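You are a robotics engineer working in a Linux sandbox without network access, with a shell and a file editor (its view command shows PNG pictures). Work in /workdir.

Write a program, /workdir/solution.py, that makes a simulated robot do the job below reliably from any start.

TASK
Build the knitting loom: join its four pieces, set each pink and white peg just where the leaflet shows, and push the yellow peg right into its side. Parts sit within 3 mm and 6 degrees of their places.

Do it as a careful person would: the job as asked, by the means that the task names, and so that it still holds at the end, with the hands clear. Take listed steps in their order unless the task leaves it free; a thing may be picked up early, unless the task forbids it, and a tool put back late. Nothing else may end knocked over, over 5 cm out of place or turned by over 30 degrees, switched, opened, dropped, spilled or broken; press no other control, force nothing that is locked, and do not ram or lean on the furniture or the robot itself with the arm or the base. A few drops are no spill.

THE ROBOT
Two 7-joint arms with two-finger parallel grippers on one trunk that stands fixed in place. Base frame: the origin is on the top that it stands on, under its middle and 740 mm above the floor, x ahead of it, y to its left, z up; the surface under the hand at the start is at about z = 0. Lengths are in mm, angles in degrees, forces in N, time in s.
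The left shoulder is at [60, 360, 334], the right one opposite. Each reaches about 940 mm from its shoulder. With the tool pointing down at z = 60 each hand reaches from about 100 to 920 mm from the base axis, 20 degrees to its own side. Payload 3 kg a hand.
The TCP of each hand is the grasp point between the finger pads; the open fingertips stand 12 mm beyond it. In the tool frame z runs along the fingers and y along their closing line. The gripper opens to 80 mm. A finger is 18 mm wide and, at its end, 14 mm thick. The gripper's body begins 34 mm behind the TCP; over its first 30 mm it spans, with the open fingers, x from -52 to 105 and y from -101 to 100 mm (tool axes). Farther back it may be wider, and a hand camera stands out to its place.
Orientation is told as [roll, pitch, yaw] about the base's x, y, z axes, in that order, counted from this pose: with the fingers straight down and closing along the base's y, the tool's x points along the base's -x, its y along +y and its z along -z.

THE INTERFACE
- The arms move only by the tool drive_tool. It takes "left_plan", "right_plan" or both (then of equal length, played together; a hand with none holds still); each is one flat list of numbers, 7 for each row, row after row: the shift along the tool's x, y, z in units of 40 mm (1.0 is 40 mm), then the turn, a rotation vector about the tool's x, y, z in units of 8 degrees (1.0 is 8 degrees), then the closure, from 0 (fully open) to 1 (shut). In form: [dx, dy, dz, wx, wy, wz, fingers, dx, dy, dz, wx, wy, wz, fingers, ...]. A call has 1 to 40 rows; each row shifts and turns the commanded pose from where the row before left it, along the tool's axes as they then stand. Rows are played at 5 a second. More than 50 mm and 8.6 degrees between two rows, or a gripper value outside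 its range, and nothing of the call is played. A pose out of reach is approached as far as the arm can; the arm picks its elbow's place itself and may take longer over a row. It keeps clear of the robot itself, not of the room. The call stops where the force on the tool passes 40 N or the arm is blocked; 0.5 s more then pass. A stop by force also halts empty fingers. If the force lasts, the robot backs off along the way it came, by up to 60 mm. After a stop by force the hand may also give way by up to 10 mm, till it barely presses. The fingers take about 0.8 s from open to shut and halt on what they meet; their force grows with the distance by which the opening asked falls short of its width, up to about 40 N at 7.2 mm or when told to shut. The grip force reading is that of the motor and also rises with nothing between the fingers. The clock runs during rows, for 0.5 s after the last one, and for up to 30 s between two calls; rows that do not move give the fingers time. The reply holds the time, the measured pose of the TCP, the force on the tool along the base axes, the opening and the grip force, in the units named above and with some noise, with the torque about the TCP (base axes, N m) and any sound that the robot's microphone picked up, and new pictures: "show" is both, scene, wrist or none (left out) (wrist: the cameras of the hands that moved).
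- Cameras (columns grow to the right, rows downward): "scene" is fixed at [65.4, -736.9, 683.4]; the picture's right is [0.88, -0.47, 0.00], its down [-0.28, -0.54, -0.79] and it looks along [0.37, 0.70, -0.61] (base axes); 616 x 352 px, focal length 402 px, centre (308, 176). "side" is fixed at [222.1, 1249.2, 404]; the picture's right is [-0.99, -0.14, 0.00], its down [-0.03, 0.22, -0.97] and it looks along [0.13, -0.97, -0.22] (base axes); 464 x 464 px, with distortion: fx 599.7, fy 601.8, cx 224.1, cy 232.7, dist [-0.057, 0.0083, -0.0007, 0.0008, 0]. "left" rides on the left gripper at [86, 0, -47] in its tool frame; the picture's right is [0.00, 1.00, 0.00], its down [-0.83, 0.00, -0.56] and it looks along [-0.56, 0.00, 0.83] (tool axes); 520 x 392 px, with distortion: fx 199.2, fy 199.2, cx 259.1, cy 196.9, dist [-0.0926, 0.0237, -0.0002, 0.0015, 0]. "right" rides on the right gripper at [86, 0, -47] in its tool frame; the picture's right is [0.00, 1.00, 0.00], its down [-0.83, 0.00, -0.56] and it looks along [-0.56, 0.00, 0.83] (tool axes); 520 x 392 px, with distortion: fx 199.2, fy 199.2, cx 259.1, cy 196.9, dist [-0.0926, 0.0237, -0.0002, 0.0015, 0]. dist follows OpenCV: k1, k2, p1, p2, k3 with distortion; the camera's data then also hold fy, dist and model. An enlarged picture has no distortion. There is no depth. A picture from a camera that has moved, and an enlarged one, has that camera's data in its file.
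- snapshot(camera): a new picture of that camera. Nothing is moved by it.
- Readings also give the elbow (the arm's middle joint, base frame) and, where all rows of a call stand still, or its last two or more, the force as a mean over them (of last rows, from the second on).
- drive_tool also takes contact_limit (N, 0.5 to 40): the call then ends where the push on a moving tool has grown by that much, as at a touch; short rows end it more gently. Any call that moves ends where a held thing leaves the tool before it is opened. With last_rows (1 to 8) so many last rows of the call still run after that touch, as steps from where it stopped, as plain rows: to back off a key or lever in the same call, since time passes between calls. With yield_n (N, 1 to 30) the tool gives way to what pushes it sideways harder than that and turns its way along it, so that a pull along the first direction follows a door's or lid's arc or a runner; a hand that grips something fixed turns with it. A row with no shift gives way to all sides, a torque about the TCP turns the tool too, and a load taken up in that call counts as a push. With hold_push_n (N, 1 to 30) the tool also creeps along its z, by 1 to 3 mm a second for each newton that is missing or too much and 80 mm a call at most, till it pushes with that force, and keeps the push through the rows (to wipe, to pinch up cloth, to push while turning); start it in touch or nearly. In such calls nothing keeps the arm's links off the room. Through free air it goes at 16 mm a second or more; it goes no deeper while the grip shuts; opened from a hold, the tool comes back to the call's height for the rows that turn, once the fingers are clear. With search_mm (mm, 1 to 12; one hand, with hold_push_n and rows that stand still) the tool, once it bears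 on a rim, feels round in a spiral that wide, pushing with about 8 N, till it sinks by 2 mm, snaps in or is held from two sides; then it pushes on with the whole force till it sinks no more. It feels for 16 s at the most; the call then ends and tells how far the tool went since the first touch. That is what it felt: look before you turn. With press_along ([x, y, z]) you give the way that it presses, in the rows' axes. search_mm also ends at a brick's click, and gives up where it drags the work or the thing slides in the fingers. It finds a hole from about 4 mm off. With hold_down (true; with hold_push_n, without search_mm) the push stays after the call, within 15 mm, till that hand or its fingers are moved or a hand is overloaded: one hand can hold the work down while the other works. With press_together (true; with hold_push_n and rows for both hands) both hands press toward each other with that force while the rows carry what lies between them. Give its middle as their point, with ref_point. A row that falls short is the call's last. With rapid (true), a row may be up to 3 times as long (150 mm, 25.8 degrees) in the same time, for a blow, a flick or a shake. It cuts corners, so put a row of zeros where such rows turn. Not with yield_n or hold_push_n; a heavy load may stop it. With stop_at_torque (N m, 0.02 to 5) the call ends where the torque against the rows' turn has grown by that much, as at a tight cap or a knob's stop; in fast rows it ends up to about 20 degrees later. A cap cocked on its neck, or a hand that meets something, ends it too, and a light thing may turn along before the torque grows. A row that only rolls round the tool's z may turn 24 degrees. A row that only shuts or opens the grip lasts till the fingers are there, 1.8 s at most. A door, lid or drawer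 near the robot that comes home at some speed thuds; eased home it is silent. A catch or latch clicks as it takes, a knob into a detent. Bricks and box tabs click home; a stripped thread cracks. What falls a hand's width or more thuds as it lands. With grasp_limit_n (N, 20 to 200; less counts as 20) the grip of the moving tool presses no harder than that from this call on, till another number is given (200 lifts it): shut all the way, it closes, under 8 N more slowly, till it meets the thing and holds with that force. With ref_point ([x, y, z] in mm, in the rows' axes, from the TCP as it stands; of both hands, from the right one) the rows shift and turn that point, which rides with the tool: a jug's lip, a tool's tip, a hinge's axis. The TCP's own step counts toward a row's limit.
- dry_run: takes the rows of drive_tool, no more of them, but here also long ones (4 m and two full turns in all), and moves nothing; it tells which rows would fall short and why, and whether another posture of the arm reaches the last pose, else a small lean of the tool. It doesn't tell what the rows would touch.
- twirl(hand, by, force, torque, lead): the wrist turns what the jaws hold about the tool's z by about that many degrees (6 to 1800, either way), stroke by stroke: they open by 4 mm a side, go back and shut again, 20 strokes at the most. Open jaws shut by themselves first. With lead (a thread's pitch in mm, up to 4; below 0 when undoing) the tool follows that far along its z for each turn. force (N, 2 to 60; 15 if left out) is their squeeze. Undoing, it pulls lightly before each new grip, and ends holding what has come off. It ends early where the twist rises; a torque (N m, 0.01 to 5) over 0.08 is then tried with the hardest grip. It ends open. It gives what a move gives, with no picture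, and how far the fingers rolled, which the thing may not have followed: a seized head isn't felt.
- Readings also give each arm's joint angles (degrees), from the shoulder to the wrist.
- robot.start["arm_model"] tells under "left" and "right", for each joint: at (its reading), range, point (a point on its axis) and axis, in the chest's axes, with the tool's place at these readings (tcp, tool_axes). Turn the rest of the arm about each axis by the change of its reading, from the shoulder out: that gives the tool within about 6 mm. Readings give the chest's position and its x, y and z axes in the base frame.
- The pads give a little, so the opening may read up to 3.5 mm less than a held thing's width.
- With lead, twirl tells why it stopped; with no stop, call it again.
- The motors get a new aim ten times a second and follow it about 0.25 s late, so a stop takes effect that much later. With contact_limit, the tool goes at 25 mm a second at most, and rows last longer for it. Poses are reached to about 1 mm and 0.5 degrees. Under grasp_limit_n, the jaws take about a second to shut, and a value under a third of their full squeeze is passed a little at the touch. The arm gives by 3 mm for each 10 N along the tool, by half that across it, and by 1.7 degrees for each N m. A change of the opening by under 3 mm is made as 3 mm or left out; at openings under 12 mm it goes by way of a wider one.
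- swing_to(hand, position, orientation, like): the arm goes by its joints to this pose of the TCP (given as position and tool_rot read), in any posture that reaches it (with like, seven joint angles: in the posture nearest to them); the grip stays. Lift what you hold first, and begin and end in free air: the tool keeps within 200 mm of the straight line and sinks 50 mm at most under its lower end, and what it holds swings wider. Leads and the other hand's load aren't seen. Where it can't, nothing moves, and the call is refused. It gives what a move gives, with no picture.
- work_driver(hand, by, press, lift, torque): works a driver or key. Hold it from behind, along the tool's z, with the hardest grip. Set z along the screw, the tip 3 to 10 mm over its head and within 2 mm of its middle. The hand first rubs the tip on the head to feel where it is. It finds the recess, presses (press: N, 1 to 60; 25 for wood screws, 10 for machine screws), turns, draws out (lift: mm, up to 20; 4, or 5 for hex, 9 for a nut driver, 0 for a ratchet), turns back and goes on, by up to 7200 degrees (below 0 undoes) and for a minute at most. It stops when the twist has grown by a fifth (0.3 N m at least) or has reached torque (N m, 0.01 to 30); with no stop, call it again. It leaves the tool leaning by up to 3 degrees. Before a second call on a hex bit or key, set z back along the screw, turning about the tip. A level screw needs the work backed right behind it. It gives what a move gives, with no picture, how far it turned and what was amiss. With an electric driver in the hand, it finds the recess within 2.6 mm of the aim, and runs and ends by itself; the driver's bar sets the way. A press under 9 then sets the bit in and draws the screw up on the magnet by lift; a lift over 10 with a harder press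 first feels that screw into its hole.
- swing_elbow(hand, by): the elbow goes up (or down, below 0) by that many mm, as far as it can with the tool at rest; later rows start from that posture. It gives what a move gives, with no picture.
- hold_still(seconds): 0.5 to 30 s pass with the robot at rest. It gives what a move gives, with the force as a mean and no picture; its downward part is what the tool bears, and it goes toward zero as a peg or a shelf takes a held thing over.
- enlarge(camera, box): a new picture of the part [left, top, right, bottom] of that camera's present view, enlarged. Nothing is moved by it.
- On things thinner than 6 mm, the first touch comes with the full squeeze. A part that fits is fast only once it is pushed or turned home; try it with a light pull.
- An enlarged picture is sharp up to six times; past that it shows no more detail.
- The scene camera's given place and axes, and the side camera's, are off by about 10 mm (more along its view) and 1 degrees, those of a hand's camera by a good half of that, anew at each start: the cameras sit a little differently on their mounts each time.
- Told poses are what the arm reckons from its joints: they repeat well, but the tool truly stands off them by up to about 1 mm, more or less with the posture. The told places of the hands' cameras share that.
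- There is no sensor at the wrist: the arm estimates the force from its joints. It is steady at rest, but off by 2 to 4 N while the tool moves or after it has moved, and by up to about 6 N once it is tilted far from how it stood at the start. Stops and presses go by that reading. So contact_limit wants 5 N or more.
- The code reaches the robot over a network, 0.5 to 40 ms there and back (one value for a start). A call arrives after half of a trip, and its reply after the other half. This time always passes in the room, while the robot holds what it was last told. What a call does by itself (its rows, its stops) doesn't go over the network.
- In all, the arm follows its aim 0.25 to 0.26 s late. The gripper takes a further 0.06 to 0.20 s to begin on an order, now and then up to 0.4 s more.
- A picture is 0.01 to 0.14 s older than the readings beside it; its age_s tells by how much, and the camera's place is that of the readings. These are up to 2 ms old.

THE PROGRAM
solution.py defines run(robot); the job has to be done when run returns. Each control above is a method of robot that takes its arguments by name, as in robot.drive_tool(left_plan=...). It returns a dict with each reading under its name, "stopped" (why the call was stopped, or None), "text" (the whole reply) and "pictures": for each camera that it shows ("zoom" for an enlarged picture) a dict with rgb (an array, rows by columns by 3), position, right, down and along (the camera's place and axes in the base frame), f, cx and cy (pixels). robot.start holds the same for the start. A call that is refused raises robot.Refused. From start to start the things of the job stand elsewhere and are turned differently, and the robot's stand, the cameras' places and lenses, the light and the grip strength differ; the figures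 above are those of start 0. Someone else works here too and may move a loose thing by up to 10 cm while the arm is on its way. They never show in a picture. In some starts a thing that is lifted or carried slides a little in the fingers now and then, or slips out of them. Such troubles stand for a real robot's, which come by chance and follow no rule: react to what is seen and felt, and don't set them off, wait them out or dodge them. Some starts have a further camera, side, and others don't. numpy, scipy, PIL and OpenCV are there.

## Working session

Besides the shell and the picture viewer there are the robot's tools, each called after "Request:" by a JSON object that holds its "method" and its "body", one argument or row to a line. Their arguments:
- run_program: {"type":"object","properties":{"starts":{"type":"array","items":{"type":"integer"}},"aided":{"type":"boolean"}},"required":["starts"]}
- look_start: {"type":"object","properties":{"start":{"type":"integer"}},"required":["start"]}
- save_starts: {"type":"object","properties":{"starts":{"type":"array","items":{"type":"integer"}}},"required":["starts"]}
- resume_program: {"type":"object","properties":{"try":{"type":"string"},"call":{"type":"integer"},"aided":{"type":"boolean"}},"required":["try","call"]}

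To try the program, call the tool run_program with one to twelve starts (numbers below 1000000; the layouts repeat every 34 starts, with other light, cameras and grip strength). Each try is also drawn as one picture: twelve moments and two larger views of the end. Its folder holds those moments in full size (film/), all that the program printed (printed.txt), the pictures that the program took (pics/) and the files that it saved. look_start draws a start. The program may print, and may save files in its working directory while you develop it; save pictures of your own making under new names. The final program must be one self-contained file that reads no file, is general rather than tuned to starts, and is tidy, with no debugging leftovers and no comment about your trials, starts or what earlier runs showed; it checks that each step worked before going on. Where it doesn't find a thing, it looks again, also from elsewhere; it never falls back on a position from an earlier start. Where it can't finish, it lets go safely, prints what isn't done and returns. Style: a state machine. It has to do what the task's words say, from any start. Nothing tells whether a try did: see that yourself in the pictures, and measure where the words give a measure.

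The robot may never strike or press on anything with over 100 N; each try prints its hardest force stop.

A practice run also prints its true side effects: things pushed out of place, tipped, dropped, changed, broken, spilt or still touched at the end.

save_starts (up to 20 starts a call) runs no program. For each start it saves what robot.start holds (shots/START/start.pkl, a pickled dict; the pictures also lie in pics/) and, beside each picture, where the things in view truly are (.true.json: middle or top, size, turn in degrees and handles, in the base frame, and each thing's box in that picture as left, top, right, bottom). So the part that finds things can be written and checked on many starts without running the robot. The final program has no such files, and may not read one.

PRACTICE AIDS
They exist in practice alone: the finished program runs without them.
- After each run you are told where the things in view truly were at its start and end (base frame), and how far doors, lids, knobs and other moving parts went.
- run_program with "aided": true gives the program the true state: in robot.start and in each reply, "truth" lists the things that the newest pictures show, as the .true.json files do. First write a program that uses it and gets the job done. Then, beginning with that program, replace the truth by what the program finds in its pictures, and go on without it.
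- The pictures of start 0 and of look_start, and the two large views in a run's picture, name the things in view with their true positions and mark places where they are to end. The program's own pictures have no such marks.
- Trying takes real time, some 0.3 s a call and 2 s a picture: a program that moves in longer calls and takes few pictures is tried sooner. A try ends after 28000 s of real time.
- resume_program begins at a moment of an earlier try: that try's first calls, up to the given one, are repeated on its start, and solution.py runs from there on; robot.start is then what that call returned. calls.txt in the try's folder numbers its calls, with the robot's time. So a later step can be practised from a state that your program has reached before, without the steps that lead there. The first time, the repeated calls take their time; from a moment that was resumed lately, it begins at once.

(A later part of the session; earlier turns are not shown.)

```bash
cd /workdir && wc -l src/*.py && cat src/00_head.py src/10_shapes.py
```

```text
   111 src/00_head.py
   242 src/10_shapes.py
   279 src/20_vision.py
   366 src/30_finding.py
   181 src/40_arms.py
    95 src/50_world.py
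   143 src/55_loom.py
   344 src/60_planning.py
   609 src/70_job.py
  2370 total
"""Builds the knitting loom with two arms.  Lengths are in mm, angles in degrees, forces in N.

The hand cameras map the table and are calibrated on the fingers and the pieces.  A state machine then
lays the purple bar on a free spot, lowers the two bends and the teal bar onto their dovetails, sets the
pink and the white pegs and pushes the yellow peg in.  Every step is aimed and checked by camera.
"""
import itertools
import math
from collections import Counter
from dataclasses import dataclass, replace
from enum import Enum, auto
from functools import cached_property

import cv2
import numpy as np
from numpy.linalg import inv
from scipy.optimize import least_squares
from scipy.spatial import cKDTree
from scipy.spatial.transform import Rotation


# ---------------------------------------------------------------- poses (4 x 4 matrices)

def frame(x=0.0, y=0.0, z=0.0, yaw=0.0, pitch=0.0, roll=0.0):
    cy, sy, cp, sp, cr, sr = (f(math.radians(a)) for a in (yaw, pitch, roll) for f in (math.cos, math.sin))
    return np.array([[cy * cp, cy * sp * sr - sy * cr, cy * sp * cr + sy * sr, x],
                     [sy * cp, sy * sp * sr + cy * cr, sy * sp * cr - cy * sr, y],
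                     [-sp, cp * sr, cp * cr, z],
                     [0.0, 0.0, 0.0, 1.0]])


FINGERS_DOWN = frame(pitch=180)


def tool_frame(x, y, z, yaw, lean=0.0):
    """A tool pose; a positive lean about the closing line raises the camera's side."""
    return frame(x, y, z, yaw, lean) @ FINGERS_DOWN


def twist(six):
    """The pose made of a shift and a rotation vector."""
    pose = np.eye(4)
    pose[:3, :3] = cv2.Rodrigues(np.radians(np.asarray(six[3:], float)))[0]
    pose[:3, 3] = six[:3]
    return pose


def untwist(pose):
    return np.r_[pose[:3, 3], Rotation.from_matrix(pose[:3, :3]).as_rotvec(degrees=True)]


def carry(pose, points):
    return np.asarray(points, float) @ pose[:3, :3].T + pose[:3, 3]


def shifted(pose, by):
    moved = pose.copy()
    moved[:3, 3] += by
    return moved


def raised(pose, by):
    return shifted(pose, (0, 0, by))


def heading(vector):
    return math.degrees(math.atan2(vector[1], vector[0]))


def yaw_of(pose):
    return heading(pose[:2, 0])


def wrap(angle):
    return (angle + 180) % 360 - 180


def norm(vector):
    return float(np.linalg.norm(vector))


def angle_between(a, b):
    return math.degrees(math.atan2(norm(np.cross(a, b)), np.dot(a, b)))


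def apart(a, b):
    """The horizontal distance between two poses."""
    return norm(a[:2, 3] - b[:2, 3])


def levelled(pose, z=0.0):
    return frame(pose[0, 3], pose[1, 3], z, yaw_of(pose))


def cube(middle, half):
    return box_corners([(-half, half)] * 3) + middle


def box_corners(box):
    return np.array(list(itertools.product(*box)), float)


def box_distance(points, boxes):
    """Signed distances (points by boxes) to boxes given as ((x0, x1), (y0, y1), (z0, z1))."""
    boxes = np.asarray(boxes, float)
    beyond = np.abs(points[:, None] - boxes.mean(2)) - (boxes[:, :, 1] - boxes[:, :, 0]) / 2
    return np.sqrt((np.maximum(beyond, 0) ** 2).sum(2)) + np.minimum(beyond.max(2), 0)


def ramp(value, zero, one):
    return np.clip((value - zero) / (one - zero), 0, 1)
# ---------------------------------------------------------------- the parts

HEIGHT = 22.0
BEVEL = 0.6
PEG_LENGTH = 52.5
PEG_TIP = 14.0


@dataclass
class Contour:
    """Points on the edges that a camera sees, in the shape's own frame."""
    points: np.ndarray
    tangents: np.ndarray
    outward: np.ndarray
    kinds: np.ndarray

    SKYLINE, CREASE, HOLE = range(3)

    def select(self, keep):
        return Contour(self.points[keep], self.tangents[keep], self.outward[keep], self.kinds[keep])


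class Prism:
    """A flat part: an anticlockwise outline drawn up from z = 0, with chamfered holes."""
    CELL = 0.25
    REACH = 91

    def __init__(self, outline, holes=(), height=HEIGHT, all_drilled=True):
        self.outline = np.array(outline, float)
        self.holes = np.array(holes if all_drilled else (), float).reshape(-1, 2)
        self.peg_seats = [frame(x, y, height - PEG_TIP) for x, y in holes]
        self.height = height
        self.box = (*zip(self.outline.min(0), self.outline.max(0)), (0, height))
        self.middle = np.mean(self.box, 1)
        self.bounds = np.vstack([np.c_[self.outline, np.full(len(self.outline), z)] for z in (0, height)])
        self.rim, self.along = self._walk_round()
        self.mask = np.zeros((int(2 * self.REACH / self.CELL),) * 2, np.uint8)
        cv2.fillPoly(self.mask, [np.int32(np.round((self.outline + self.REACH) / self.CELL))], 1)
        self.mask = cv2.erode(self.mask, np.ones((3, 3)))
        grid = np.mgrid[-self.REACH:self.REACH:7, -self.REACH:self.REACH:7].reshape(2, -1).T
        self.face = grid[self.covers(grid)].astype(float)
        plan = np.vstack([self.face, self.rim[::2]])
        self.balls = np.vstack([np.c_[plan, np.full(len(plan), height), np.zeros(len(plan))],
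                                np.c_[self.rim[::2], np.tile([height / 2, 0], (len(self.rim[::2]), 1))]])

    def _walk_round(self):
        points, tangents = [], []
        for a, b in zip(self.outline, np.roll(self.outline, -1, 0)):
            length = norm(b - a)
            steps = [length / 2] if length < 4 else np.linspace(1.2, length - 1.2, round(length / 2.2))
            points += [a + (b - a) * s / length for s in steps]
            tangents += [(b - a) / length] * len(steps)
        return np.array(points), np.array(tangents)

    def covers(self, points):
        cells = np.clip(np.round((points[..., :2] + self.REACH) / self.CELL).astype(int), 0, len(self.mask) - 1)
        return self.mask[cells[..., 1], cells[..., 0]] > 0

    def hides(self, points, eye):
        """Which points lie behind this part as seen from the eye."""
        sight = eye - points
        to_top = np.clip((self.height - points[:, 2:]) / np.maximum(sight[:, 2:], 1e-6), 0, 1)
        share = to_top * [0.03, 0.08, 0.16, 0.3, 0.45, 0.6, 0.8, 1]
        crossings = points[:, None] + share[..., None] * sight[:, None]
        return (self.covers(crossings) & (share > 0.004)).any(1)

    def contour(self, eye):
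        count = len(self.rim)
        tangents = np.c_[self.along, np.zeros(count)]
        outward = np.cross(tangents, [0, 0, 1])
        top, foot = (np.c_[self.rim, np.full(count, z)] for z in (self.height, BEVEL))
        facing = ((eye - top) * outward).sum(1) / np.linalg.norm(eye - top, axis=1)
        wall = facing > 0.06
        top[wall, 2] -= BEVEL / 3
        sharp = wall | (facing < 0.005)
        seen = wall & ~self.hides(foot, eye)
        points = [top[sharp], foot[seen]]
        directions = [tangents[sharp], tangents[seen]]
        kinds = [np.where(wall[sharp], Contour.CREASE, Contour.SKYLINE), np.full(seen.sum(), Contour.SKYLINE)]
        for hole in self.holes:
            bore = bore_contour(np.r_[hole, self.height], eye)
            points.append(bore.points)
            directions.append(bore.tangents)
            kinds.append(bore.kinds)
        directions = np.vstack(directions)
        return Contour(np.vstack(points), directions, np.cross(directions, [0, 0, 1]), np.concatenate(kinds))


def bore_contour(mouth, eye, count=20):
    """The lower edge of the chamfer of an upright hole, as far as the rim leaves it in sight."""
    turn = np.arange(count) * 2 * np.pi / count
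    radial = np.c_[np.cos(turn), np.sin(turn), np.zeros(count)]
    points = mouth + 4.1 * radial - [0, 0, 1]
    sight = eye - points
    seen = (sight * radial).sum(1) < 1.05 * sight[:, 2]
    return Contour(points, np.cross(radial, [0, 0, 1]), -radial, np.full(count, Contour.HOLE)).select(seen)


class Turned:
    """A round part along z, tip at the origin, made of convex sections given as (z, radius) lists."""

    def __init__(self, sections):
        turn = np.arange(48) * 2 * np.pi / 48
        self.sections = [np.vstack([np.c_[r * np.cos(turn), r * np.sin(turn), np.full(48, z)] for z, r in section])
                         for section in sections]
        self.profile = np.array([ring for section in sections for ring in section], float)
        widest, length = self.profile[:, 1].max(), self.profile[:, 0].max()
        self.box = ((-widest, widest), (-widest, widest), (0, length))
        self.middle = np.mean(self.box, 1)
        self.bounds = np.vstack(self.sections)[::4]
        self.balls = np.array([[0, 0, z, r] for z, r in
                               [(4, 4.5), (9, 4.5), (16, 6.3), (23, 6.3), (30, 6.3), (37, 6.3), (length - 6.5, 7.8)]])

    def radius(self, z):
        return np.interp(z, self.profile[:, 0] + np.arange(len(self.profile)) * 1e-6, self.profile[:, 1], 0, 0)

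    def hides(self, points, eye):
        sight = eye - points
        share = np.clip(-(points[:, :2] * sight[:, :2]).sum(1) / ((sight[:, :2] ** 2).sum(1) + 1e-9), 0, 1)
        length = np.linalg.norm(sight, axis=1, keepdims=True)
        near = points[:, None] + (share[:, None] + np.linspace(-12, 12, 9) / length)[..., None] * sight[:, None]
        radius = self.radius(near[..., 2])
        return ((radius > 0) & (np.hypot(near[..., 0], near[..., 1]) < radius + 0.6)).any(1) & (share > 0)

    def contour(self, eye):
        ahead = (self.middle - eye) / norm(self.middle - eye)
        across = np.cross(ahead, [0.01, 0.007, 1])
        across /= norm(across)
        axes = np.c_[across, np.cross(ahead, across)]

        def flatten(points):
            return np.float32(1000 * ((points - eye) @ axes) / ((points - eye) @ ahead)[:, None])

        hulls = [section[cv2.convexHull(flatten(section), returnPoints=False)[:, 0]] for section in self.sections]
        outlines = [flatten(hull) for hull in hulls]
        points, tangents, outward = [], [], []
        for index, hull in enumerate(hulls):
            loop = np.vstack([hull, hull[:1]])
            run = np.r_[0, np.cumsum(np.linalg.norm(np.diff(loop, axis=0) @ axes, axis=1))]
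            marks = np.arange(0.3, run[-1], 0.8)
            here = np.column_stack([np.interp(marks, run, loop[:, k]) for k in range(3)])
            along = np.diff(loop, axis=0)[np.searchsorted(run, marks, side="right") - 1]
            along /= np.linalg.norm(along, axis=1, keepdims=True)
            out = np.cross(along, ahead)
            out *= np.sign((out * (here - hull.mean(0))).sum(1))[:, None]
            free = np.all([outside(flatten(here), other) > 2 for k, other in enumerate(outlines) if k != index], axis=0)
            points.append(here[free])
            tangents.append(along[free])
            outward.append(out[free])
        points = np.vstack(points)
        return Contour(points, np.vstack(tangents), np.vstack(outward), np.full(len(points), Contour.SKYLINE))


def outside(points, hull):
    """How far points lie outside a convex polygon that runs anticlockwise."""
    normals = (np.roll(hull, -1, 0) - hull)[:, ::-1] * [1, -1]
    normals = normals / (np.linalg.norm(normals, axis=1, keepdims=True) + 1e-9)
    return (points @ normals.T - (hull * normals).sum(1)).max(1)


def arc(radius, first, last, count, x=0.0):
    return [(x + radius * math.cos(a), radius * math.sin(a)) for a in np.radians(np.linspace(first, last, count))]


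def bar_outline():
    end = [(56.9, -15), (56.9, -4.95), (66.9, -7.9), (66.9, 7.9), (56.9, 4.95), (56.9, 15)]
    return end + [(-x, -y) for x, y in end]


def bend_outline():
    def socket(y):
        return [(0.2, y + 5.35), (10.3, y + 8.4), (10.3, y - 8.4), (0.2, y - 5.35)]
    return arc(64.9, -89.82, 89.82, 61) + socket(50) + arc(35.1, 89.67, -89.67, 37) + socket(-50)


def rectangle(length, width):
    return [(length / 2, -width / 2), (length / 2, width / 2), (-length / 2, width / 2), (-length / 2, -width / 2)]


BAR = Prism(bar_outline(), [(-38, 0), (0, 0), (38, 0)])
BEND = Prism(bend_outline(), arc(50, -67.5, 67.5, 4))
RACK = Prism(rectangle(169.6, 79.5), list(itertools.product((-66, -22, 22, 66), (-22, 22))), 24.0, all_drilled=False)
CRADLE = Prism(rectangle(46, 46), height=16.0)
PEG = Turned([[(0, 3.1), (0.9, 4), (PEG_TIP, 4)],
              [(PEG_TIP, 6), (44, 6)],
              [(44, 6), (47, 7.3), (50, 6.9), (PEG_LENGTH, 3.9)]])
SIDE_HOLE = frame(19, -15, 11, yaw=-90, pitch=90)


@dataclass(eq=False)
class Thing:
    shape: object
    colour: str
    pose: np.ndarray

    @property
    def place(self):
        return carry(self.pose, self.shape.middle)

    @property
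    def bounds(self):
        return carry(self.pose, self.shape.bounds)

    @property
    def upright(self):
        return self.pose[2, 2] > 0.9

    @property
    def name(self):
        return f"{self.colour} {'peg' if self.shape is PEG else 'bend' if self.shape is BEND else 'bar'}"

    def balls(self):
        """Balls (x, y, z, radius) that stand for the thing in checks for clearance."""
        return np.c_[carry(self.pose, self.shape.balls[:, :3]), self.shape.balls[:, 3]]


def hidden(points, eye, things):
    """Which points lie behind one of the things."""
    behind = np.zeros(len(points), bool)
    for thing in things:
        back = inv(thing.pose)
        behind[~behind] = thing.shape.hides(carry(back, points[~behind]), carry(back, eye))
    return behind


class Group:
    """Things taken as one rigid shape, whose frame is the base's."""

    def __init__(self, things):
        self.things = things
        self.balls = np.vstack([thing.balls() for thing in things])
        self.middle = self.balls[:, :3].mean(0)

    def contour(self, eye):
        parts = []
        for thing in self.things:
            own = thing.shape.contour(carry(inv(thing.pose), eye))
            others = [other for other in self.things if other is not thing]
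            own = own.select(~hidden(carry(thing.pose, own.points), eye, others))
            turn = thing.pose[:3, :3].T
            parts.append((carry(thing.pose, own.points), own.tangents @ turn, own.outward @ turn, own.kinds))
        return Contour(*map(np.concatenate, zip(*parts)))
```

```bash
cd /workdir && cat src/20_vision.py
```

```text
# ---------------------------------------------------------------- the hand and its camera

MOUNT = frame(85.8, 0, -47.1, yaw=90, roll=-34.23)
OPEN = 80.0
BODY_BOXES = [((-18, 18), (-101, 101), (-48, -34)),
              ((-24, 24), (-104, 104), (-100, -46)),
              ((-53, -28), (-14, 14), (-77, -45)),
              ((72, 100), (-14, 14), (-70, -47)),
              ((86, 110), (-14, 14), (-84, -58)),
              ((24, 80), (-8, 8), (-106, -66)),
              ((-48, 48), (-82, 82), (-150, -100))]


def finger_boxes(width):
    """Boxes in the tool's frame: for each finger its tip, its slanting middle and its root."""
    boxes = []
    for inner, outer, thick, heights in ((0, 14.5, 9, (-7, 12)), (7, 20, 10, (-14, -7)), (10, 26, 10.5, (-34, -14))):
        boxes += [((-thick, thick), sorted((side * (width / 2 + inner), side * (width / 2 + outer))), heights)
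                  for side in (-1, 1)]
    return boxes


def hand_boxes(width):
    return finger_boxes(width) + BODY_BOXES


# Each colour is a product of tests on a pixel's tints (see View.tints), counted from the table's.
COLOURS = {
    "teal": lambda r, b, light: (ramp(-r, 0.1, 0.3), ramp(b + 0.25 * r, 0.1, 0)),
    "purple": lambda r, b, light: (ramp(b, 0.04, 0.16), ramp(r, 0.08, 0.24), ramp(b - 0.45 * r, -0.08, 0)),
    "pink": lambda r, b, light: (ramp(r, 0.28, 0.55), ramp(b - 0.3 * r, -0.42, -0.3), ramp(b - 0.45 * r, 0, -0.08)),
    "yellow": lambda r, b, light: (ramp(-b - 1.5 * r, 0.05, 0.3), ramp(-b, 0.4, 0.7), ramp(r, 0.05, 0.15)),
    "wood": lambda r, b, light: (ramp(r - b - 0.2 * np.clip(light, -0.8, 0), 0.4, 0.53), ramp(-b, 0.14, 0.22),
                                 ramp(-b - 1.5 * r, 0.25, 0.1)),
    "white": lambda r, b, light: (ramp(r - b + 0.4 * np.clip(light, 0, 0.3), 0.06, 0.22),
                                  ramp(r - b - 0.2 * np.clip(light, -0.8, 0), 0.53, 0.4),
                                  ramp(np.abs(r + b), 0.2, 0.12), ramp(light, -1.0, -0.7)),
    "table": lambda r, b, light: (ramp(r - b, 0.16, 0.1), ramp(np.hypot(r, b), 0.17, 0.11), ramp(light, -1.1, -0.9)),
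    "black": lambda r, b, light: (ramp(light, 0.1, -0.9),),
}


class Camera:
    """What is learnt about a hand's camera: where it is told to sit, the error of that, and the table's tints."""

    def __init__(self):
        self.mount = MOUNT
        self.error = np.eye(4)
        self.table = np.zeros(3)


class View:
    """One enlarged, and so undistorted, picture of a hand's camera."""

    def __init__(self, picture, camera, reading, width, robot_balls=()):
        self.camera = camera
        self.reading = reading
        self.width = width
        self.robot_balls = np.reshape(robot_balls, (-1, 4))
        self.rgb = np.asarray(picture["rgb"])
        self.focal = float(picture["f"])
        self.centre = np.array([picture["cx"], picture["cy"]], float) - 0.5
        self.size = np.array(self.rgb.shape[1::-1])
        u, _, v = np.linalg.svd(np.c_[picture["right"], picture["down"], picture["along"]])
        self.told = np.eye(4)
        self.told[:3, :3], self.told[:3, 3] = u @ v, picture["position"]
        self.maps = {}

    @property
    def tool(self):
        return self.told @ inv(self.camera.mount)

    @property
    def pose(self):
        return self.told @ self.camera.error

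    @property
    def eye(self):
        return self.pose[:3, 3]

    @property
    def matrix(self):
        lens = np.array([[self.focal, 0, self.centre[0]], [0, self.focal, self.centre[1]], [0, 0, 1]])
        return lens @ inv(self.pose)[:3]

    def project(self, points, pose=None):
        seen = carry(inv(self.pose if pose is None else pose), points)
        return seen[..., :2] / np.maximum(seen[..., 2:], 1) * self.focal + self.centre

    def contains(self, pixels, margin=1.0):
        return ((pixels >= margin) & (pixels <= self.size - 1 - margin)).all(-1)

    def scale(self, point):
        """Pixels per mm at a point."""
        return self.focal / max(carry(inv(self.pose), point)[2], 20)

    def fill(self, mask, points, value):
        """Paints the convex outline of some points into a mask."""
        cv2.fillConvexPoly(mask, cv2.convexHull(np.int32(np.round(self.project(points)))), value)

    def behind_robot(self, points):
        """Which points have an arm or this camera's own hand in front of them."""
        middles, radii = self.robot_balls[:, :3] - self.eye, self.robot_balls[:, 3]
        rays = points - self.eye
        lengths = np.linalg.norm(rays, axis=1, keepdims=True)
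        ahead = rays @ middles.T / lengths
        run = np.clip(ahead, 0, lengths)
        arms = (middles ** 2).sum(1) - 2 * run * ahead + run ** 2 < radii ** 2
        boxes = np.array(finger_boxes(self.width) + BODY_BOXES[:2], float) + [-1.2, 1.2]
        eye = carry(inv(self.tool), self.eye)
        low, high = ((boxes[..., k] - eye) / (rays @ self.tool[:3, :3] + 1e-9)[:, None] for k in (0, 1))
        enter, leave = np.minimum(low, high).max(2), np.maximum(low, high).min(2)
        return arms.any(1) | ((enter < leave) & (enter > 0) & (enter < 1)).any(1)

    @cached_property
    def clear(self):
        """1 where the picture shows the room, 0 where the robot is in the way."""
        pixels = np.mgrid[:self.size[0]:4, :self.size[1]:4].T + 1.5
        rays = np.dstack([(pixels - self.centre) / self.focal, np.ones(pixels.shape[:2])])
        blocked = self.behind_robot(carry(self.pose, 1000 * rays.reshape(-1, 3))).reshape(pixels.shape[:2])
        return cv2.resize(np.float32(~blocked), tuple(map(int, self.size)), interpolation=cv2.INTER_NEAREST)

    def shows(self, points):
        seen = self.contains(self.project(points), 3)
        if seen.any():
            seen[seen] = ~self.behind_robot(points[seen])
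        return seen

    @cached_property
    def smooth(self):
        return cv2.GaussianBlur(np.float32(self.rgb), (0, 0), 0.8)

    @property
    def tints(self):
        """Logarithms of red over green, blue over green, and green."""
        red, green, blue = cv2.split(np.log(self.smooth + 4))
        return np.dstack([red - green, blue - green, green])

    def likeness(self, colour):
        """For each pixel, from 0 to 1, how well it matches a colour."""
        if colour not in self.maps:
            tints = cv2.split(np.float32(self.tints - self.camera.table))
            self.maps[colour] = np.uint8(255.5 * math.prod(COLOURS[colour](*tints)))
        return self.maps[colour] * np.float32(1 / 255)

    def sample(self, image, pixels):
        if not len(pixels):
            return np.zeros(pixels.shape[:-1] + image.shape[2:], np.float32)
        grid = np.float32(pixels).reshape(len(pixels), -1, 2)
        values = cv2.remap(image, grid, None, cv2.INTER_LINEAR, borderMode=cv2.BORDER_REPLICATE)
        return values.reshape(pixels.shape[:-1] + image.shape[2:])


# ---------------------------------------------------------------- fitting shapes to pictures

@dataclass
class Matches:
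    """Edge points of a shape, the pixels where they were found, and the edges' normals in the picture."""
    view: View
    points: np.ndarray
    pixels: np.ndarray
    normals: np.ndarray
    sought: int

    def misses(self, pose, camera_pose=None):
        return ((self.view.project(carry(pose, self.points), camera_pose) - self.pixels) * self.normals).sum(1)


def peak_offsets(strength, offsets):
    """For each row the place of its highest value, between the samples, and that value."""
    rows = np.arange(len(strength))
    best = np.clip(strength.argmax(1), 1, len(offsets) - 2)
    before, peak, after = (strength[rows, best + k] for k in (-1, 0, 1))
    nudge = np.clip((before - after) / np.minimum(2 * (before - 2 * peak + after), -1e-9), -1, 1)
    return offsets[best] + nudge * (offsets[1] - offsets[0]), np.where((peak >= before) & (peak >= after), peak, 0)


def in_sight(view, points, others):
    seen = view.shows(points)
    seen[seen] = ~hidden(points[seen], view.eye, others)
    return seen


def visible_contour(view, shape, pose, others=()):
    contour = shape.contour(carry(inv(pose), view.eye))
    return contour.select(in_sight(view, carry(pose, contour.points), others))


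def match_edges(view, contour, pose, colours, reach):
    """Looks for a contour's edges within `reach` pixels: from afar by colour, close by by contrast."""
    coarse = reach > 3
    if coarse:
        contour = contour.select(contour.kinds != Contour.CREASE)
    if not len(contour.points):
        return Matches(view, contour.points, np.zeros((0, 2)), np.zeros((0, 2)), 0)
    pixels = view.project(carry(pose, contour.points))
    along, outward = (view.project(carry(pose, contour.points + 0.1 * d)) - pixels
                      for d in (contour.tangents, contour.outward))
    normals = along[:, ::-1] * [1, -1] / (np.linalg.norm(along, axis=1, keepdims=True) + 1e-9)
    normals *= np.sign((normals * outward).sum(1))[:, None]

    step, side = (0.5, 4) if coarse else (0.25, 4)
    count = math.ceil(reach / step)
    offsets = np.arange(-count, count + 1) * step
    line = pixels[:, None] + (np.arange(-count - side, count + side + 1) * step)[:, None] * normals[:, None]
    rgb = view.sample(view.smooth, line)
    inner, outer = slice(0, -2 * side), slice(2 * side, None)
    change = rgb[:, inner] - rgb[:, outer]
    darker = change.mean(2) / (rgb[:, inner].mean(2) + 10)
    is_hole = (contour.kinds == Contour.HOLE)[:, None]
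    if coarse:
        own = sum(view.sample(view.likeness(colour), line) for colour in colours)
        strength = np.where(is_hole, 1.2 * darker * own[:, inner], own[:, inner] - own[:, outer])
        found, peak = peak_offsets(strength * (1 - 0.4 * (offsets / reach) ** 2), offsets)
        good = peak > 0.22
    else:
        strength = np.linalg.norm(change, axis=2) + np.linalg.norm(change - change.mean(2, keepdims=True), axis=2)
        strength[is_hole & (darker < 0)] = 0
        found, peak = peak_offsets(strength * (1 - 0.15 * (offsets / reach) ** 2), offsets)
        good = peak > 9
    return Matches(view, contour.points[good], (pixels + found[:, None] * normals)[good], normals[good], len(good))


@dataclass
class Fit:
    pose: np.ndarray
    matches: list

    @property
    def sought(self):
        """How many edge points were in sight."""
        return sum(match.sought for match in self.matches)

    @cached_property
    def quality(self):
        """The share of them that agree with the pictures."""
        return sum((np.abs(match.misses(self.pose)) < 0.9).sum() for match in self.matches) / max(self.sought, 25)


def solve_pose(matches, pose, guess, pivot, slack, tolerance):
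    """Gauss-Newton on the edge misses, held to the guess by `slack` (mm and degrees about the pivot).

    A seventh unknown is by how many pixels blur and shading make the shape look fatter or thinner all round.
    """
    stiffness = 1 / np.square([*slack, 0.4])
    for _ in range(4):
        normal, pull = np.diag(stiffness), -np.r_[untwist(inv(guess @ pivot) @ pose @ pivot), 0] * stiffness
        nudges = [pose @ pivot @ twist(0.05 * axis) @ inv(pivot) for axis in np.eye(6)]
        for match in matches:
            if len(match.points):
                misses = match.misses(pose)
                slopes = np.column_stack([*((match.misses(nudge) - misses) / 0.05 for nudge in nudges),
                                          np.ones(len(misses))])
                weights = min(1, 40 / len(misses)) / (tolerance ** 2 + misses ** 2 * (1 + (misses / tolerance) ** 2 / 9))
                normal = normal + slopes.T @ (slopes * weights[:, None])
                pull = pull - slopes.T @ (misses * weights)
        pose = pose @ pivot @ twist(np.linalg.solve(normal, pull)[:6]) @ inv(pivot)
    return pose


def fit_shape(shape, colours, guess, views, slack, reach, others=(), axes=np.eye(4)):
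    """Fits a shape that is within `reach` mm of the guess and perhaps behind some others.

    The slack counts along the given axes.  With a reach of 0 the guess is only polished.
    """
    middle = carry(guess, shape.middle)
    pivot = inv(guess) @ shifted(axes, middle - axes[:3, 3])
    views = [view for view in views if view.shows(carry(guess, shape.balls[:, :3])).any()]
    pose, matches = guess, []
    if views:
        scales = np.array([view.scale(middle) for view in views])
        spans = [reach] * math.ceil(reach / 9)
        while spans and spans[-1] * scales.max() > 5:
            spans.append(spans[-1] * 0.6)
        for reaches in [np.maximum(span * scales, 3.5) for span in spans] + [[2.5] * len(views), [1.8] * len(views)]:
            matches = [match_edges(view, visible_contour(view, shape, pose, others), pose, colours, pixels)
                       for view, pixels in zip(views, reaches)]
            pose = solve_pose(matches, pose, guess, pivot, np.asarray(slack, float), max(0.35, max(reaches) / 6))
    return Fit(pose, matches)
```

```bash
cd /workdir && cat src/30_finding.py
```

```text
# ---------------------------------------------------------------- finding things

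ON_TABLE = (6, 6, 0.7, 0.4, 0.4, 8)
FALLEN = (6, 6, 4, 8, 8, 8)
WORK_AREA = ((10, 690), (-1020, 640))
WHOLE_TABLE = ((-60, 720), (-1100, 900))
STOCK = {(BAR, "purple"): 1, (BAR, "teal"): 1, (BEND, "teal"): 2, (RACK, "wood"): 2,
         (PEG, "pink"): 7, (PEG, "white"): 7, (PEG, "yellow"): 1}


class Plan:
    """Pictures laid over one another on level planes.  Maps are indexed [y, x]."""

    def __init__(self, views, area, cell=2.0):
        self.views = views
        self.cell = cell
        self.origin = np.array(area, float)[:, 0]
        self.size = tuple(int(span / cell) for span in np.ptp(area, axis=1))

    def lay(self, view, image, z):
        plane = [[self.cell, 0, self.origin[0]], [0, self.cell, self.origin[1]], [0, 0, z], [0, 0, 1]]
        return cv2.warpPerspective(image, view.matrix @ plane, self.size, flags=cv2.WARP_INVERSE_MAP | cv2.INTER_LINEAR)

    def evidence(self, colour, heights):
        """How much of a colour the pictures show at these heights over each cell."""
        shown, weight = (sum(self.lay(view, image(view), z) for view in self.views for z in heights)
                         for image in (lambda view: view.likeness(colour) * view.clear, lambda view: view.clear))
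        return shown / np.maximum(weight, 0.6 * len(heights))

    def places(self, rows, columns):
        return self.origin + self.cell * np.c_[columns, rows]

    def spot(self, evidence, outline, yaws, least, count, band=(3, 8)):
        """Poses at which an outline is filled with evidence and a band round it isn't, the best first."""
        half = math.ceil((np.linalg.norm(outline, axis=1).max() + band[1]) / self.cell)
        scores = []
        for yaw in yaws:
            inside = np.zeros((2 * half + 1,) * 2, np.uint8)
            corners = np.array(outline) @ frame(yaw=yaw)[:2, :2].T / self.cell + half
            cv2.fillPoly(inside, [np.int32(np.round(corners * 16))], 1, shift=4)
            away = cv2.distanceTransform(1 - inside, cv2.DIST_L2, 5) * self.cell
            ring = (away >= band[0]) & (away <= band[1])
            kernel = np.float32(inside / inside.sum() - ring / ring.sum())
            scores.append(cv2.filter2D(evidence, -1, kernel, borderType=cv2.BORDER_CONSTANT))
        best, places = np.max(scores, 0), []
        while len(places) < count and best.max() > least:
            row, column = map(int, np.unravel_index(best.argmax(), best.shape))
            yaw = yaws[np.argmax([score[row, column] for score in scores])]
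            places.append(frame(*self.places(row, column)[0], 0, yaw))
            cv2.circle(best, (column, row), max(4, half // 3), 0, -1)
        return places


def fit_each(thing, views, reach, others=()):
    """Fits a thing in each of the views that show enough of it."""
    fits = [fit_shape(thing.shape, [thing.colour], thing.pose, [view], (6, 6, 3, 0.8, 0.8, 5), reach, others)
            for view in views]
    return [fit for fit in fits if fit.sought > 80]


def confirm_flat(guess, views, reach, play, others=()):
    """The piece or rack within `reach` of a guessed one, and how well it fits views that disagree by `play` mm."""
    fit = fit_shape(guess.shape, [guess.colour], guess.pose, views, ON_TABLE, reach, others)
    thing = replace(guess, pose=levelled(fit.pose))
    return thing, np.mean([fit.quality for fit in fit_each(thing, views, play, others)] or [0])


def flat_guesses(plan, shape, colour, count):
    yaws = np.arange(0, 360 if shape is BEND else 180, 7.5)
    evidence = plan.evidence(colour, [shape.height * 0.7])
    return [Thing(shape, colour, place @ frame(*-shape.middle[:2]))
            for place in plan.spot(evidence, shape.outline - shape.middle[:2], yaws, 0.4, count)]


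def follow_loom(plan, parts):
    """Moves the parts of a loom, as one body, to where the pictures show it best."""
    pieces = [part for part in parts if part.shape is not PEG]
    motions = [np.eye(4)] + [bar.pose @ frame(yaw=turn) @ inv(levelled(of_kind(parts, BAR, "purple")[0].pose))
                             for bar in flat_guesses(plan, BAR, "purple", 2) for turn in (0, 180)]
    fits = [fit_shape(Group(pieces), {piece.colour for piece in pieces}, motion, plan.views, ON_TABLE, 10,
                      [replace(part, pose=motion @ part.pose) for part in parts if part.shape is PEG])
            for motion in motions]
    best = max(fits, key=lambda fit: fit.quality)
    for part in parts if best.quality > 0.4 else []:
        part.pose = levelled(best.pose) @ part.pose


def find_flats(plan, play, former=()):
    """The pieces and the racks.  The places of former things are tried besides those that the colours suggest."""
    candidates = [confirm_flat(thing, plan.views, 4, play, neighbours(thing, former))
                  for thing in former if thing.shape in (BAR, BEND, RACK)]
    candidates += [confirm_flat(guess, plan.views, 14, play) for (shape, colour), count in STOCK.items()
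                   if shape is not PEG for guess in flat_guesses(plan, shape, colour, count + 3)]
    found = []
    for thing, quality in sorted(candidates, key=lambda candidate: -candidate[1]):
        face = carry(thing.pose, np.c_[thing.shape.face, np.zeros(len(thing.shape.face))])
        if (quality > 0.55 and len(of_kind(found, thing.shape, thing.colour)) < STOCK[thing.shape, thing.colour]
                and all(other.shape.covers(carry(inv(other.pose), face)).mean() < 0.2 for other in found)):
            found.append(thing)
    return found


def neighbours(thing, things):
    """The things that are near enough to hide a part of a thing."""
    span = np.ptp(thing.shape.box[:2], axis=1).max() / 2
    return [other for other in things if other is not thing
            and norm(other.place[:2] - thing.place[:2]) < span + (80 if other.shape is PEG else 140)]


def of_kind(things, shape, colour):
    return [thing for thing in things if thing.shape is shape and thing.colour == colour]


def lying_pose(place, height=6.5, slope=2.3):
    """A peg that lies with its middle over this place and its head toward the place's x."""
    return place @ frame(z=height, pitch=90 - slope) @ frame(z=-PEG_LENGTH / 2)


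def end_for_end(pose):
    """A lying peg's pose with head and tip changed over; on a level support the head stays the higher end."""
    slope = math.degrees(math.asin(pose[2, 2]))
    middle = frame(z=PEG_LENGTH / 2)
    return pose @ middle @ frame(roll=180) @ frame(pitch=-2 * slope * (abs(slope) < 5)) @ inv(middle)


def covered(points, things):
    """Whether a rack or a piece lies under or over one of these points."""
    return any(thing.shape in (RACK, BAR, BEND) and thing.shape.covers(carry(inv(thing.pose), points)).any()
               for thing in things)


def overlap(peg, other):
    return other.shape is PEG and np.linalg.norm(peg.balls()[:, None, :3] - other.balls()[:, :3], axis=2).min() < 7


def peg_contrast(views, peg, others):
    """How much more of its colour is seen along a peg than to its left or to its right."""
    axis = carry(peg.pose, np.outer([20, 28, 35, 41, 45, 48, 50], [0, 0, 1]))
    rows = []
    for view in views:
        across = np.cross(peg.pose[:3, 2], axis[-1] - view.eye)
        points = axis[in_sight(view, axis, others)][:, None] + np.outer([0, -11, 11], across / norm(across))
        rows += list(view.sample(view.likeness(peg.colour), view.project(points)))
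    middle, left, right = np.mean(rows, axis=0) if len(rows) > 2 else np.zeros(3)
    return middle - max(left, right)


def lying_guesses(plan, colour, height, slopes):
    places = plan.spot(plan.evidence(colour, [height]), rectangle(46, 8), np.arange(0, 180, 10), 0.3, 8)
    return [lying_pose(place @ frame(yaw=turn) @ frame(-3), height, slope)
            for place, turn, slope in itertools.product(places, (0, 180), slopes)]


def usual_guesses(plan, colour, things):
    """Poses at which a peg of this colour may lie, stand or sit, each with the slack and the reach for its fit."""
    loose = lying_guesses(plan, colour, 6.5, [2.3])
    if colour == "yellow":
        loose += lying_guesses(plan, colour, CRADLE.height - 0.3, [0])
        seated = [bar.pose @ SIDE_HOLE @ frame(z=-PEG_TIP) for bar in of_kind(things, BAR, "purple")]
    else:
        loose += plan.spot(plan.evidence(colour, [34, 42, 49]), arc(3.5, 0, 330, 12), [0], 0.16, 18, (6, 11))
        seated = [host.pose @ seat for host in things if host.shape is not PEG for seat in host.shape.peg_seats]
    return ([(pose, ON_TABLE, 6) for pose in loose if not covered(carry(pose, PEG.middle), things)]
            + [(pose, ON_TABLE, 3) for pose in seated])


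def fallen_guesses(plan, colour, things):
    """The same for a peg that has fallen onto a rack or a piece, or leans on one."""
    poses = lying_guesses(plan, colour, HEIGHT + 7.5, [2.3]) + lying_guesses(plan, colour, 19, [-28, 28])
    return [(pose, FALLEN, 8) for pose in poses if covered(carry(pose, PEG.balls[:, :3]), things)]


def confirm_pegs(guesses, colour, views, things):
    """The pegs near the guesses that aren't among the things, the likeliest first."""
    candidates = []
    for guess, slack, reach in guesses:
        near = neighbours(Thing(PEG, colour, guess), things)
        fit = fit_shape(PEG, [colour], guess, views, slack, reach, near)
        peg = Thing(PEG, colour, fit.pose)
        if fit.quality > 0.58 and peg_contrast(views, peg, near) > 0.35:
            candidates.append((fit.quality - reach / 40, peg))
    found = []
    for _, peg in sorted(candidates, key=lambda candidate: -candidate[0]):
        if not any(overlap(peg, other) for other in things + found):
            found.append(peg)
    return found


def find_pegs(plan, colour, things, former=()):
    """The pegs of one colour.  The places of former ones are tried too, and odd places if some are missing."""
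    guesses = usual_guesses(plan, colour, things) + [(peg.pose, ON_TABLE, 6) for peg in of_kind(former, PEG, colour)]
    found = confirm_pegs(guesses, colour, plan.views, things)
    if len(found) < STOCK[PEG, colour]:
        found += confirm_pegs(fallen_guesses(plan, colour, things), colour, plan.views, things + found)
    return found[:STOCK[PEG, colour]]


def on_cradle(peg):
    """Whether the yellow peg is neither on the table nor in the purple bar."""
    return peg.place[2] > 13.5


def cradle_under(peg):
    return Thing(CRADLE, "wood", frame(*carry(peg.pose, [0, 0, 29])[:2], 0, heading(peg.pose[:3, 2])))


def side_hole_contrast(view, bar_pose):
    """How much the place of the side hole differs from the wall beside it; near 0 on the plain side."""
    patch = np.mgrid[-7:7.1:0.5, -7:7.1:0.5, :1].reshape(3, -1).T

    def roughness(along):
        light = view.sample(view.tints[..., 2], view.project(carry(bar_pose @ frame(along) @ SIDE_HOLE, patch)))
        light = cv2.GaussianBlur(light.reshape(29, 29), (0, 0), 1.5).ravel()
        shading = np.c_[patch[:, :2], patch[:, 0] ** 2, np.ones(len(patch))]
        return np.std(light - shading @ np.linalg.lstsq(shading, light, rcond=None)[0])

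    return roughness(0) - min(roughness(-19), roughness(19))


class Clutter:
    """Whatever else stands on the table, carved out of the space in which the pictures don't show the table."""
    CELL = 6.0
    LEAFLET_SLOPE = math.tan(math.radians(61))

    def __init__(self, views, things):
        plan = Plan(views, ((-60, 900), (-1200, 900)), self.CELL)
        bare, known = [], []
        for view in views:
            bare.append(cv2.erode(np.float32(view.likeness("table") > 0.5) * view.clear, np.ones((3, 3))))
            mask = np.zeros(view.clear.shape, np.uint8)
            for thing in things:
                view.fill(mask, thing.bounds, 1)
            known.append(cv2.dilate(mask, np.ones((13, 13))))

        def count(masks, z):
            return sum(plan.lay(view, np.float32(mask), z) for view, mask in zip(views, masks))

        free = count(bare, 0) > 0.3
        self.outline = self._table_outline(plan, free)
        self.wall = self._far_edge()
        cells = plan.places(*np.indices(free.shape).reshape(2, -1))
        on_table = (outside(cells, self.outline) < -self.CELL).reshape(free.shape)
        unexplained = count([view.clear * (1 - mask) for view, mask in zip(views, known)], 0) > 0.5
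        solid = cv2.morphologyEx(np.uint8(on_table & unexplained & ~free), cv2.MORPH_OPEN, np.ones((2, 2)))
        heights, rising = np.zeros(free.shape), solid > 0
        for z in range(15, 301, 15):
            heights[rising] = z
            rising &= count(bare, z) < 0.3
        self._slope_leaflets(solid, heights, (cells @ self.wall[:2] - self.wall[2]).reshape(free.shape))
        self.balls = self._stack(plan, heights)

    @staticmethod
    def _table_outline(plan, free):
        _, labels, stats, _ = cv2.connectedComponentsWithStats(cv2.morphologyEx(np.uint8(free), cv2.MORPH_OPEN,
                                                                                np.ones((3, 3))))
        cells = plan.places(*np.nonzero(labels == 1 + stats[1:, cv2.CC_STAT_AREA].argmax()))
        return cv2.approxPolyDP(cv2.convexHull(np.float32(cells)), 6, True)[:, 0]

    def _far_edge(self):
        """The wall behind the table, as its normal and its distance from the origin."""
        normals = (np.roll(self.outline, -1, 0) - self.outline)[:, ::-1] * [1, -1]
        longest = np.argmax(normals[:, 0] * (normals[:, 0] > 2 * np.abs(normals[:, 1])))
        normal = normals[longest] / norm(normals[longest])
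        return np.r_[normal, self.outline[longest] @ normal]

    def _slope_leaflets(self, solid, heights, depth):
        """A wide thing that reaches back to the wall is a leaflet, and leans back."""
        count, labels = cv2.connectedComponents(cv2.morphologyEx(solid, cv2.MORPH_CLOSE, np.ones((3, 3))))
        for label in range(1, count):
            part = labels == label
            if part.sum() * self.CELL ** 2 > 40000 and depth[part].max() > -60:
                heights[part] = np.minimum(self.LEAFLET_SLOPE * (depth[part] - depth[part].min() + self.CELL), 265)

    def _stack(self, plan, heights):
        lowest_near = cv2.erode(heights, np.ones((3, 3)))
        rows, columns = np.nonzero(heights)
        balls = [(*place, z, self.CELL / 2) for place, row, column in zip(plan.places(rows, columns), rows, columns)
                 for z in np.arange(heights[row, column], lowest_near[row, column] - 1, -14)]
        return np.array(balls).reshape(-1, 4)


# ---------------------------------------------------------------- calibrating the cameras

PAD_CORNERS = np.array([(8.8, 9.7, 10.1), (11.85, 7.73, -6.2), (-6.3, 7.43, -6.47)])


def pad_contour(width):
    """The edges of the black finger pads, in the tool's frame."""
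    tip, near, far = PAD_CORNERS + [0, width / 2, 0]
    inward = np.array([0, -5, 0])
    edges = [(tip + inward, tip), (tip, near), (near, far), (far, far + inward)]
    points = np.vstack([np.linspace(a, b, 10)[1:-1] for a, b in edges])
    tangents = np.repeat([(b - a) / norm(b - a) for a, b in edges], 8, axis=0)
    outward = np.repeat([(0, 0, 1), (0, 1, 0), (0, 1, 0), (-1, 0, 0)], 8, axis=0)
    both = [np.vstack([part, part * [1, -1, 1]]) for part in (points, tangents, outward)]
    return Contour(*both, np.full(64, Contour.SKYLINE))


def match_pads(view, reach):
    contour = pad_contour(view.width)
    contour = contour.select(view.contains(view.project(carry(view.tool, contour.points)), 8))
    return match_edges(view, contour, view.tool, ["black"], reach)


def learn_table_colour(camera, views):
    grid = np.c_[np.mgrid[150:450:10, -700:400:10].reshape(2, -1).T, np.zeros(3300)]
    tints = [view.sample(view.tints, pixels[view.contains(pixels)]) for view in views for pixels in [view.project(grid)]]
    camera.table = np.median(np.vstack(tints), axis=0)


def find_pads(camera, views):
    """Tries out shifts of the camera on its mount until the pads are where they belong."""
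    shifts = np.mgrid[-15:15.1:1.5, -15:15.1:1.5, -35:35.1:2.5].reshape(3, -1).T
    scores = np.zeros(len(shifts))
    for view in views:
        contour = pad_contour(view.width)
        for sign in (1, -1):
            points = carry(view.tool, (contour.points - 1.5 * sign * contour.outward)[::2])
            points = points[view.contains(view.project(points, view.told))]
            if len(points):
                pixels = view.project(points - (shifts @ view.told[:3, :3].T)[:, None], view.told)
                scores += sign * view.sample(view.likeness("black"), pixels).sum(1)
    camera.error = frame(*shifts[scores.argmax()])


def adjust(cameras, pads, sightings):
    """Finds the cameras' errors and the things' places that agree best with all the matched edges."""
    def settle(values):
        for camera, six in zip(cameras, values[:6 * len(cameras)].reshape(-1, 6)):
            camera.error = twist(six)
        for (thing, _), (x, y, yaw) in zip(sightings, values[6 * len(cameras):].reshape(-1, 3)):
            thing.pose = frame(x, y, 0, yaw)

    def weighed(match, pose, spread):
        return match.misses(pose) / (match.view.scale(pose[:3, 3]) * spread * math.sqrt(len(match.points) / 4 + 1))

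    def misses(values):
        settle(values)
        return np.concatenate([values[:6 * len(cameras)] / slack]
                              + [weighed(match, match.view.tool, 0.15) for match in pads]
                              + [weighed(match, thing.pose, 0.7) for thing, fits in sightings
                                 for fit in fits for match in fit.matches])

    tilt = 0.6 if sightings else 0.02
    slack = np.tile([6, 6, 15, tilt, tilt, 0.6], len(cameras))
    start = [untwist(camera.error) for camera in cameras]
    start += [[*thing.pose[:2, 3], yaw_of(thing.pose)] for thing, _ in sightings]
    settle(least_squares(misses, np.concatenate(start), loss="soft_l1", f_scale=0.5, max_nfev=15).x)


def calibrate_on_fingers(views):
    cameras = list({id(view.camera): view.camera for view in views}.values())
    for camera in cameras:
        own = [view for view in views if view.camera is camera]
        camera.mount = MOUNT @ twist(np.mean([untwist(inv(view.reading @ MOUNT) @ view.told) for view in own], axis=0))
        learn_table_colour(camera, own)
        find_pads(camera, own)
    for reach in (8, 5, 2.5):
        adjust(cameras, [match_pads(view, reach) for view in views], [])


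def calibrate_on_things(views, things):
    cameras = list({id(view.camera): view.camera for view in views}.values())
    pads = [match_pads(view, 2.5) for view in views]
    for reach in (14, 4):
        adjust(cameras, pads, [(thing, fit_each(thing, views, reach)) for thing in things])
```

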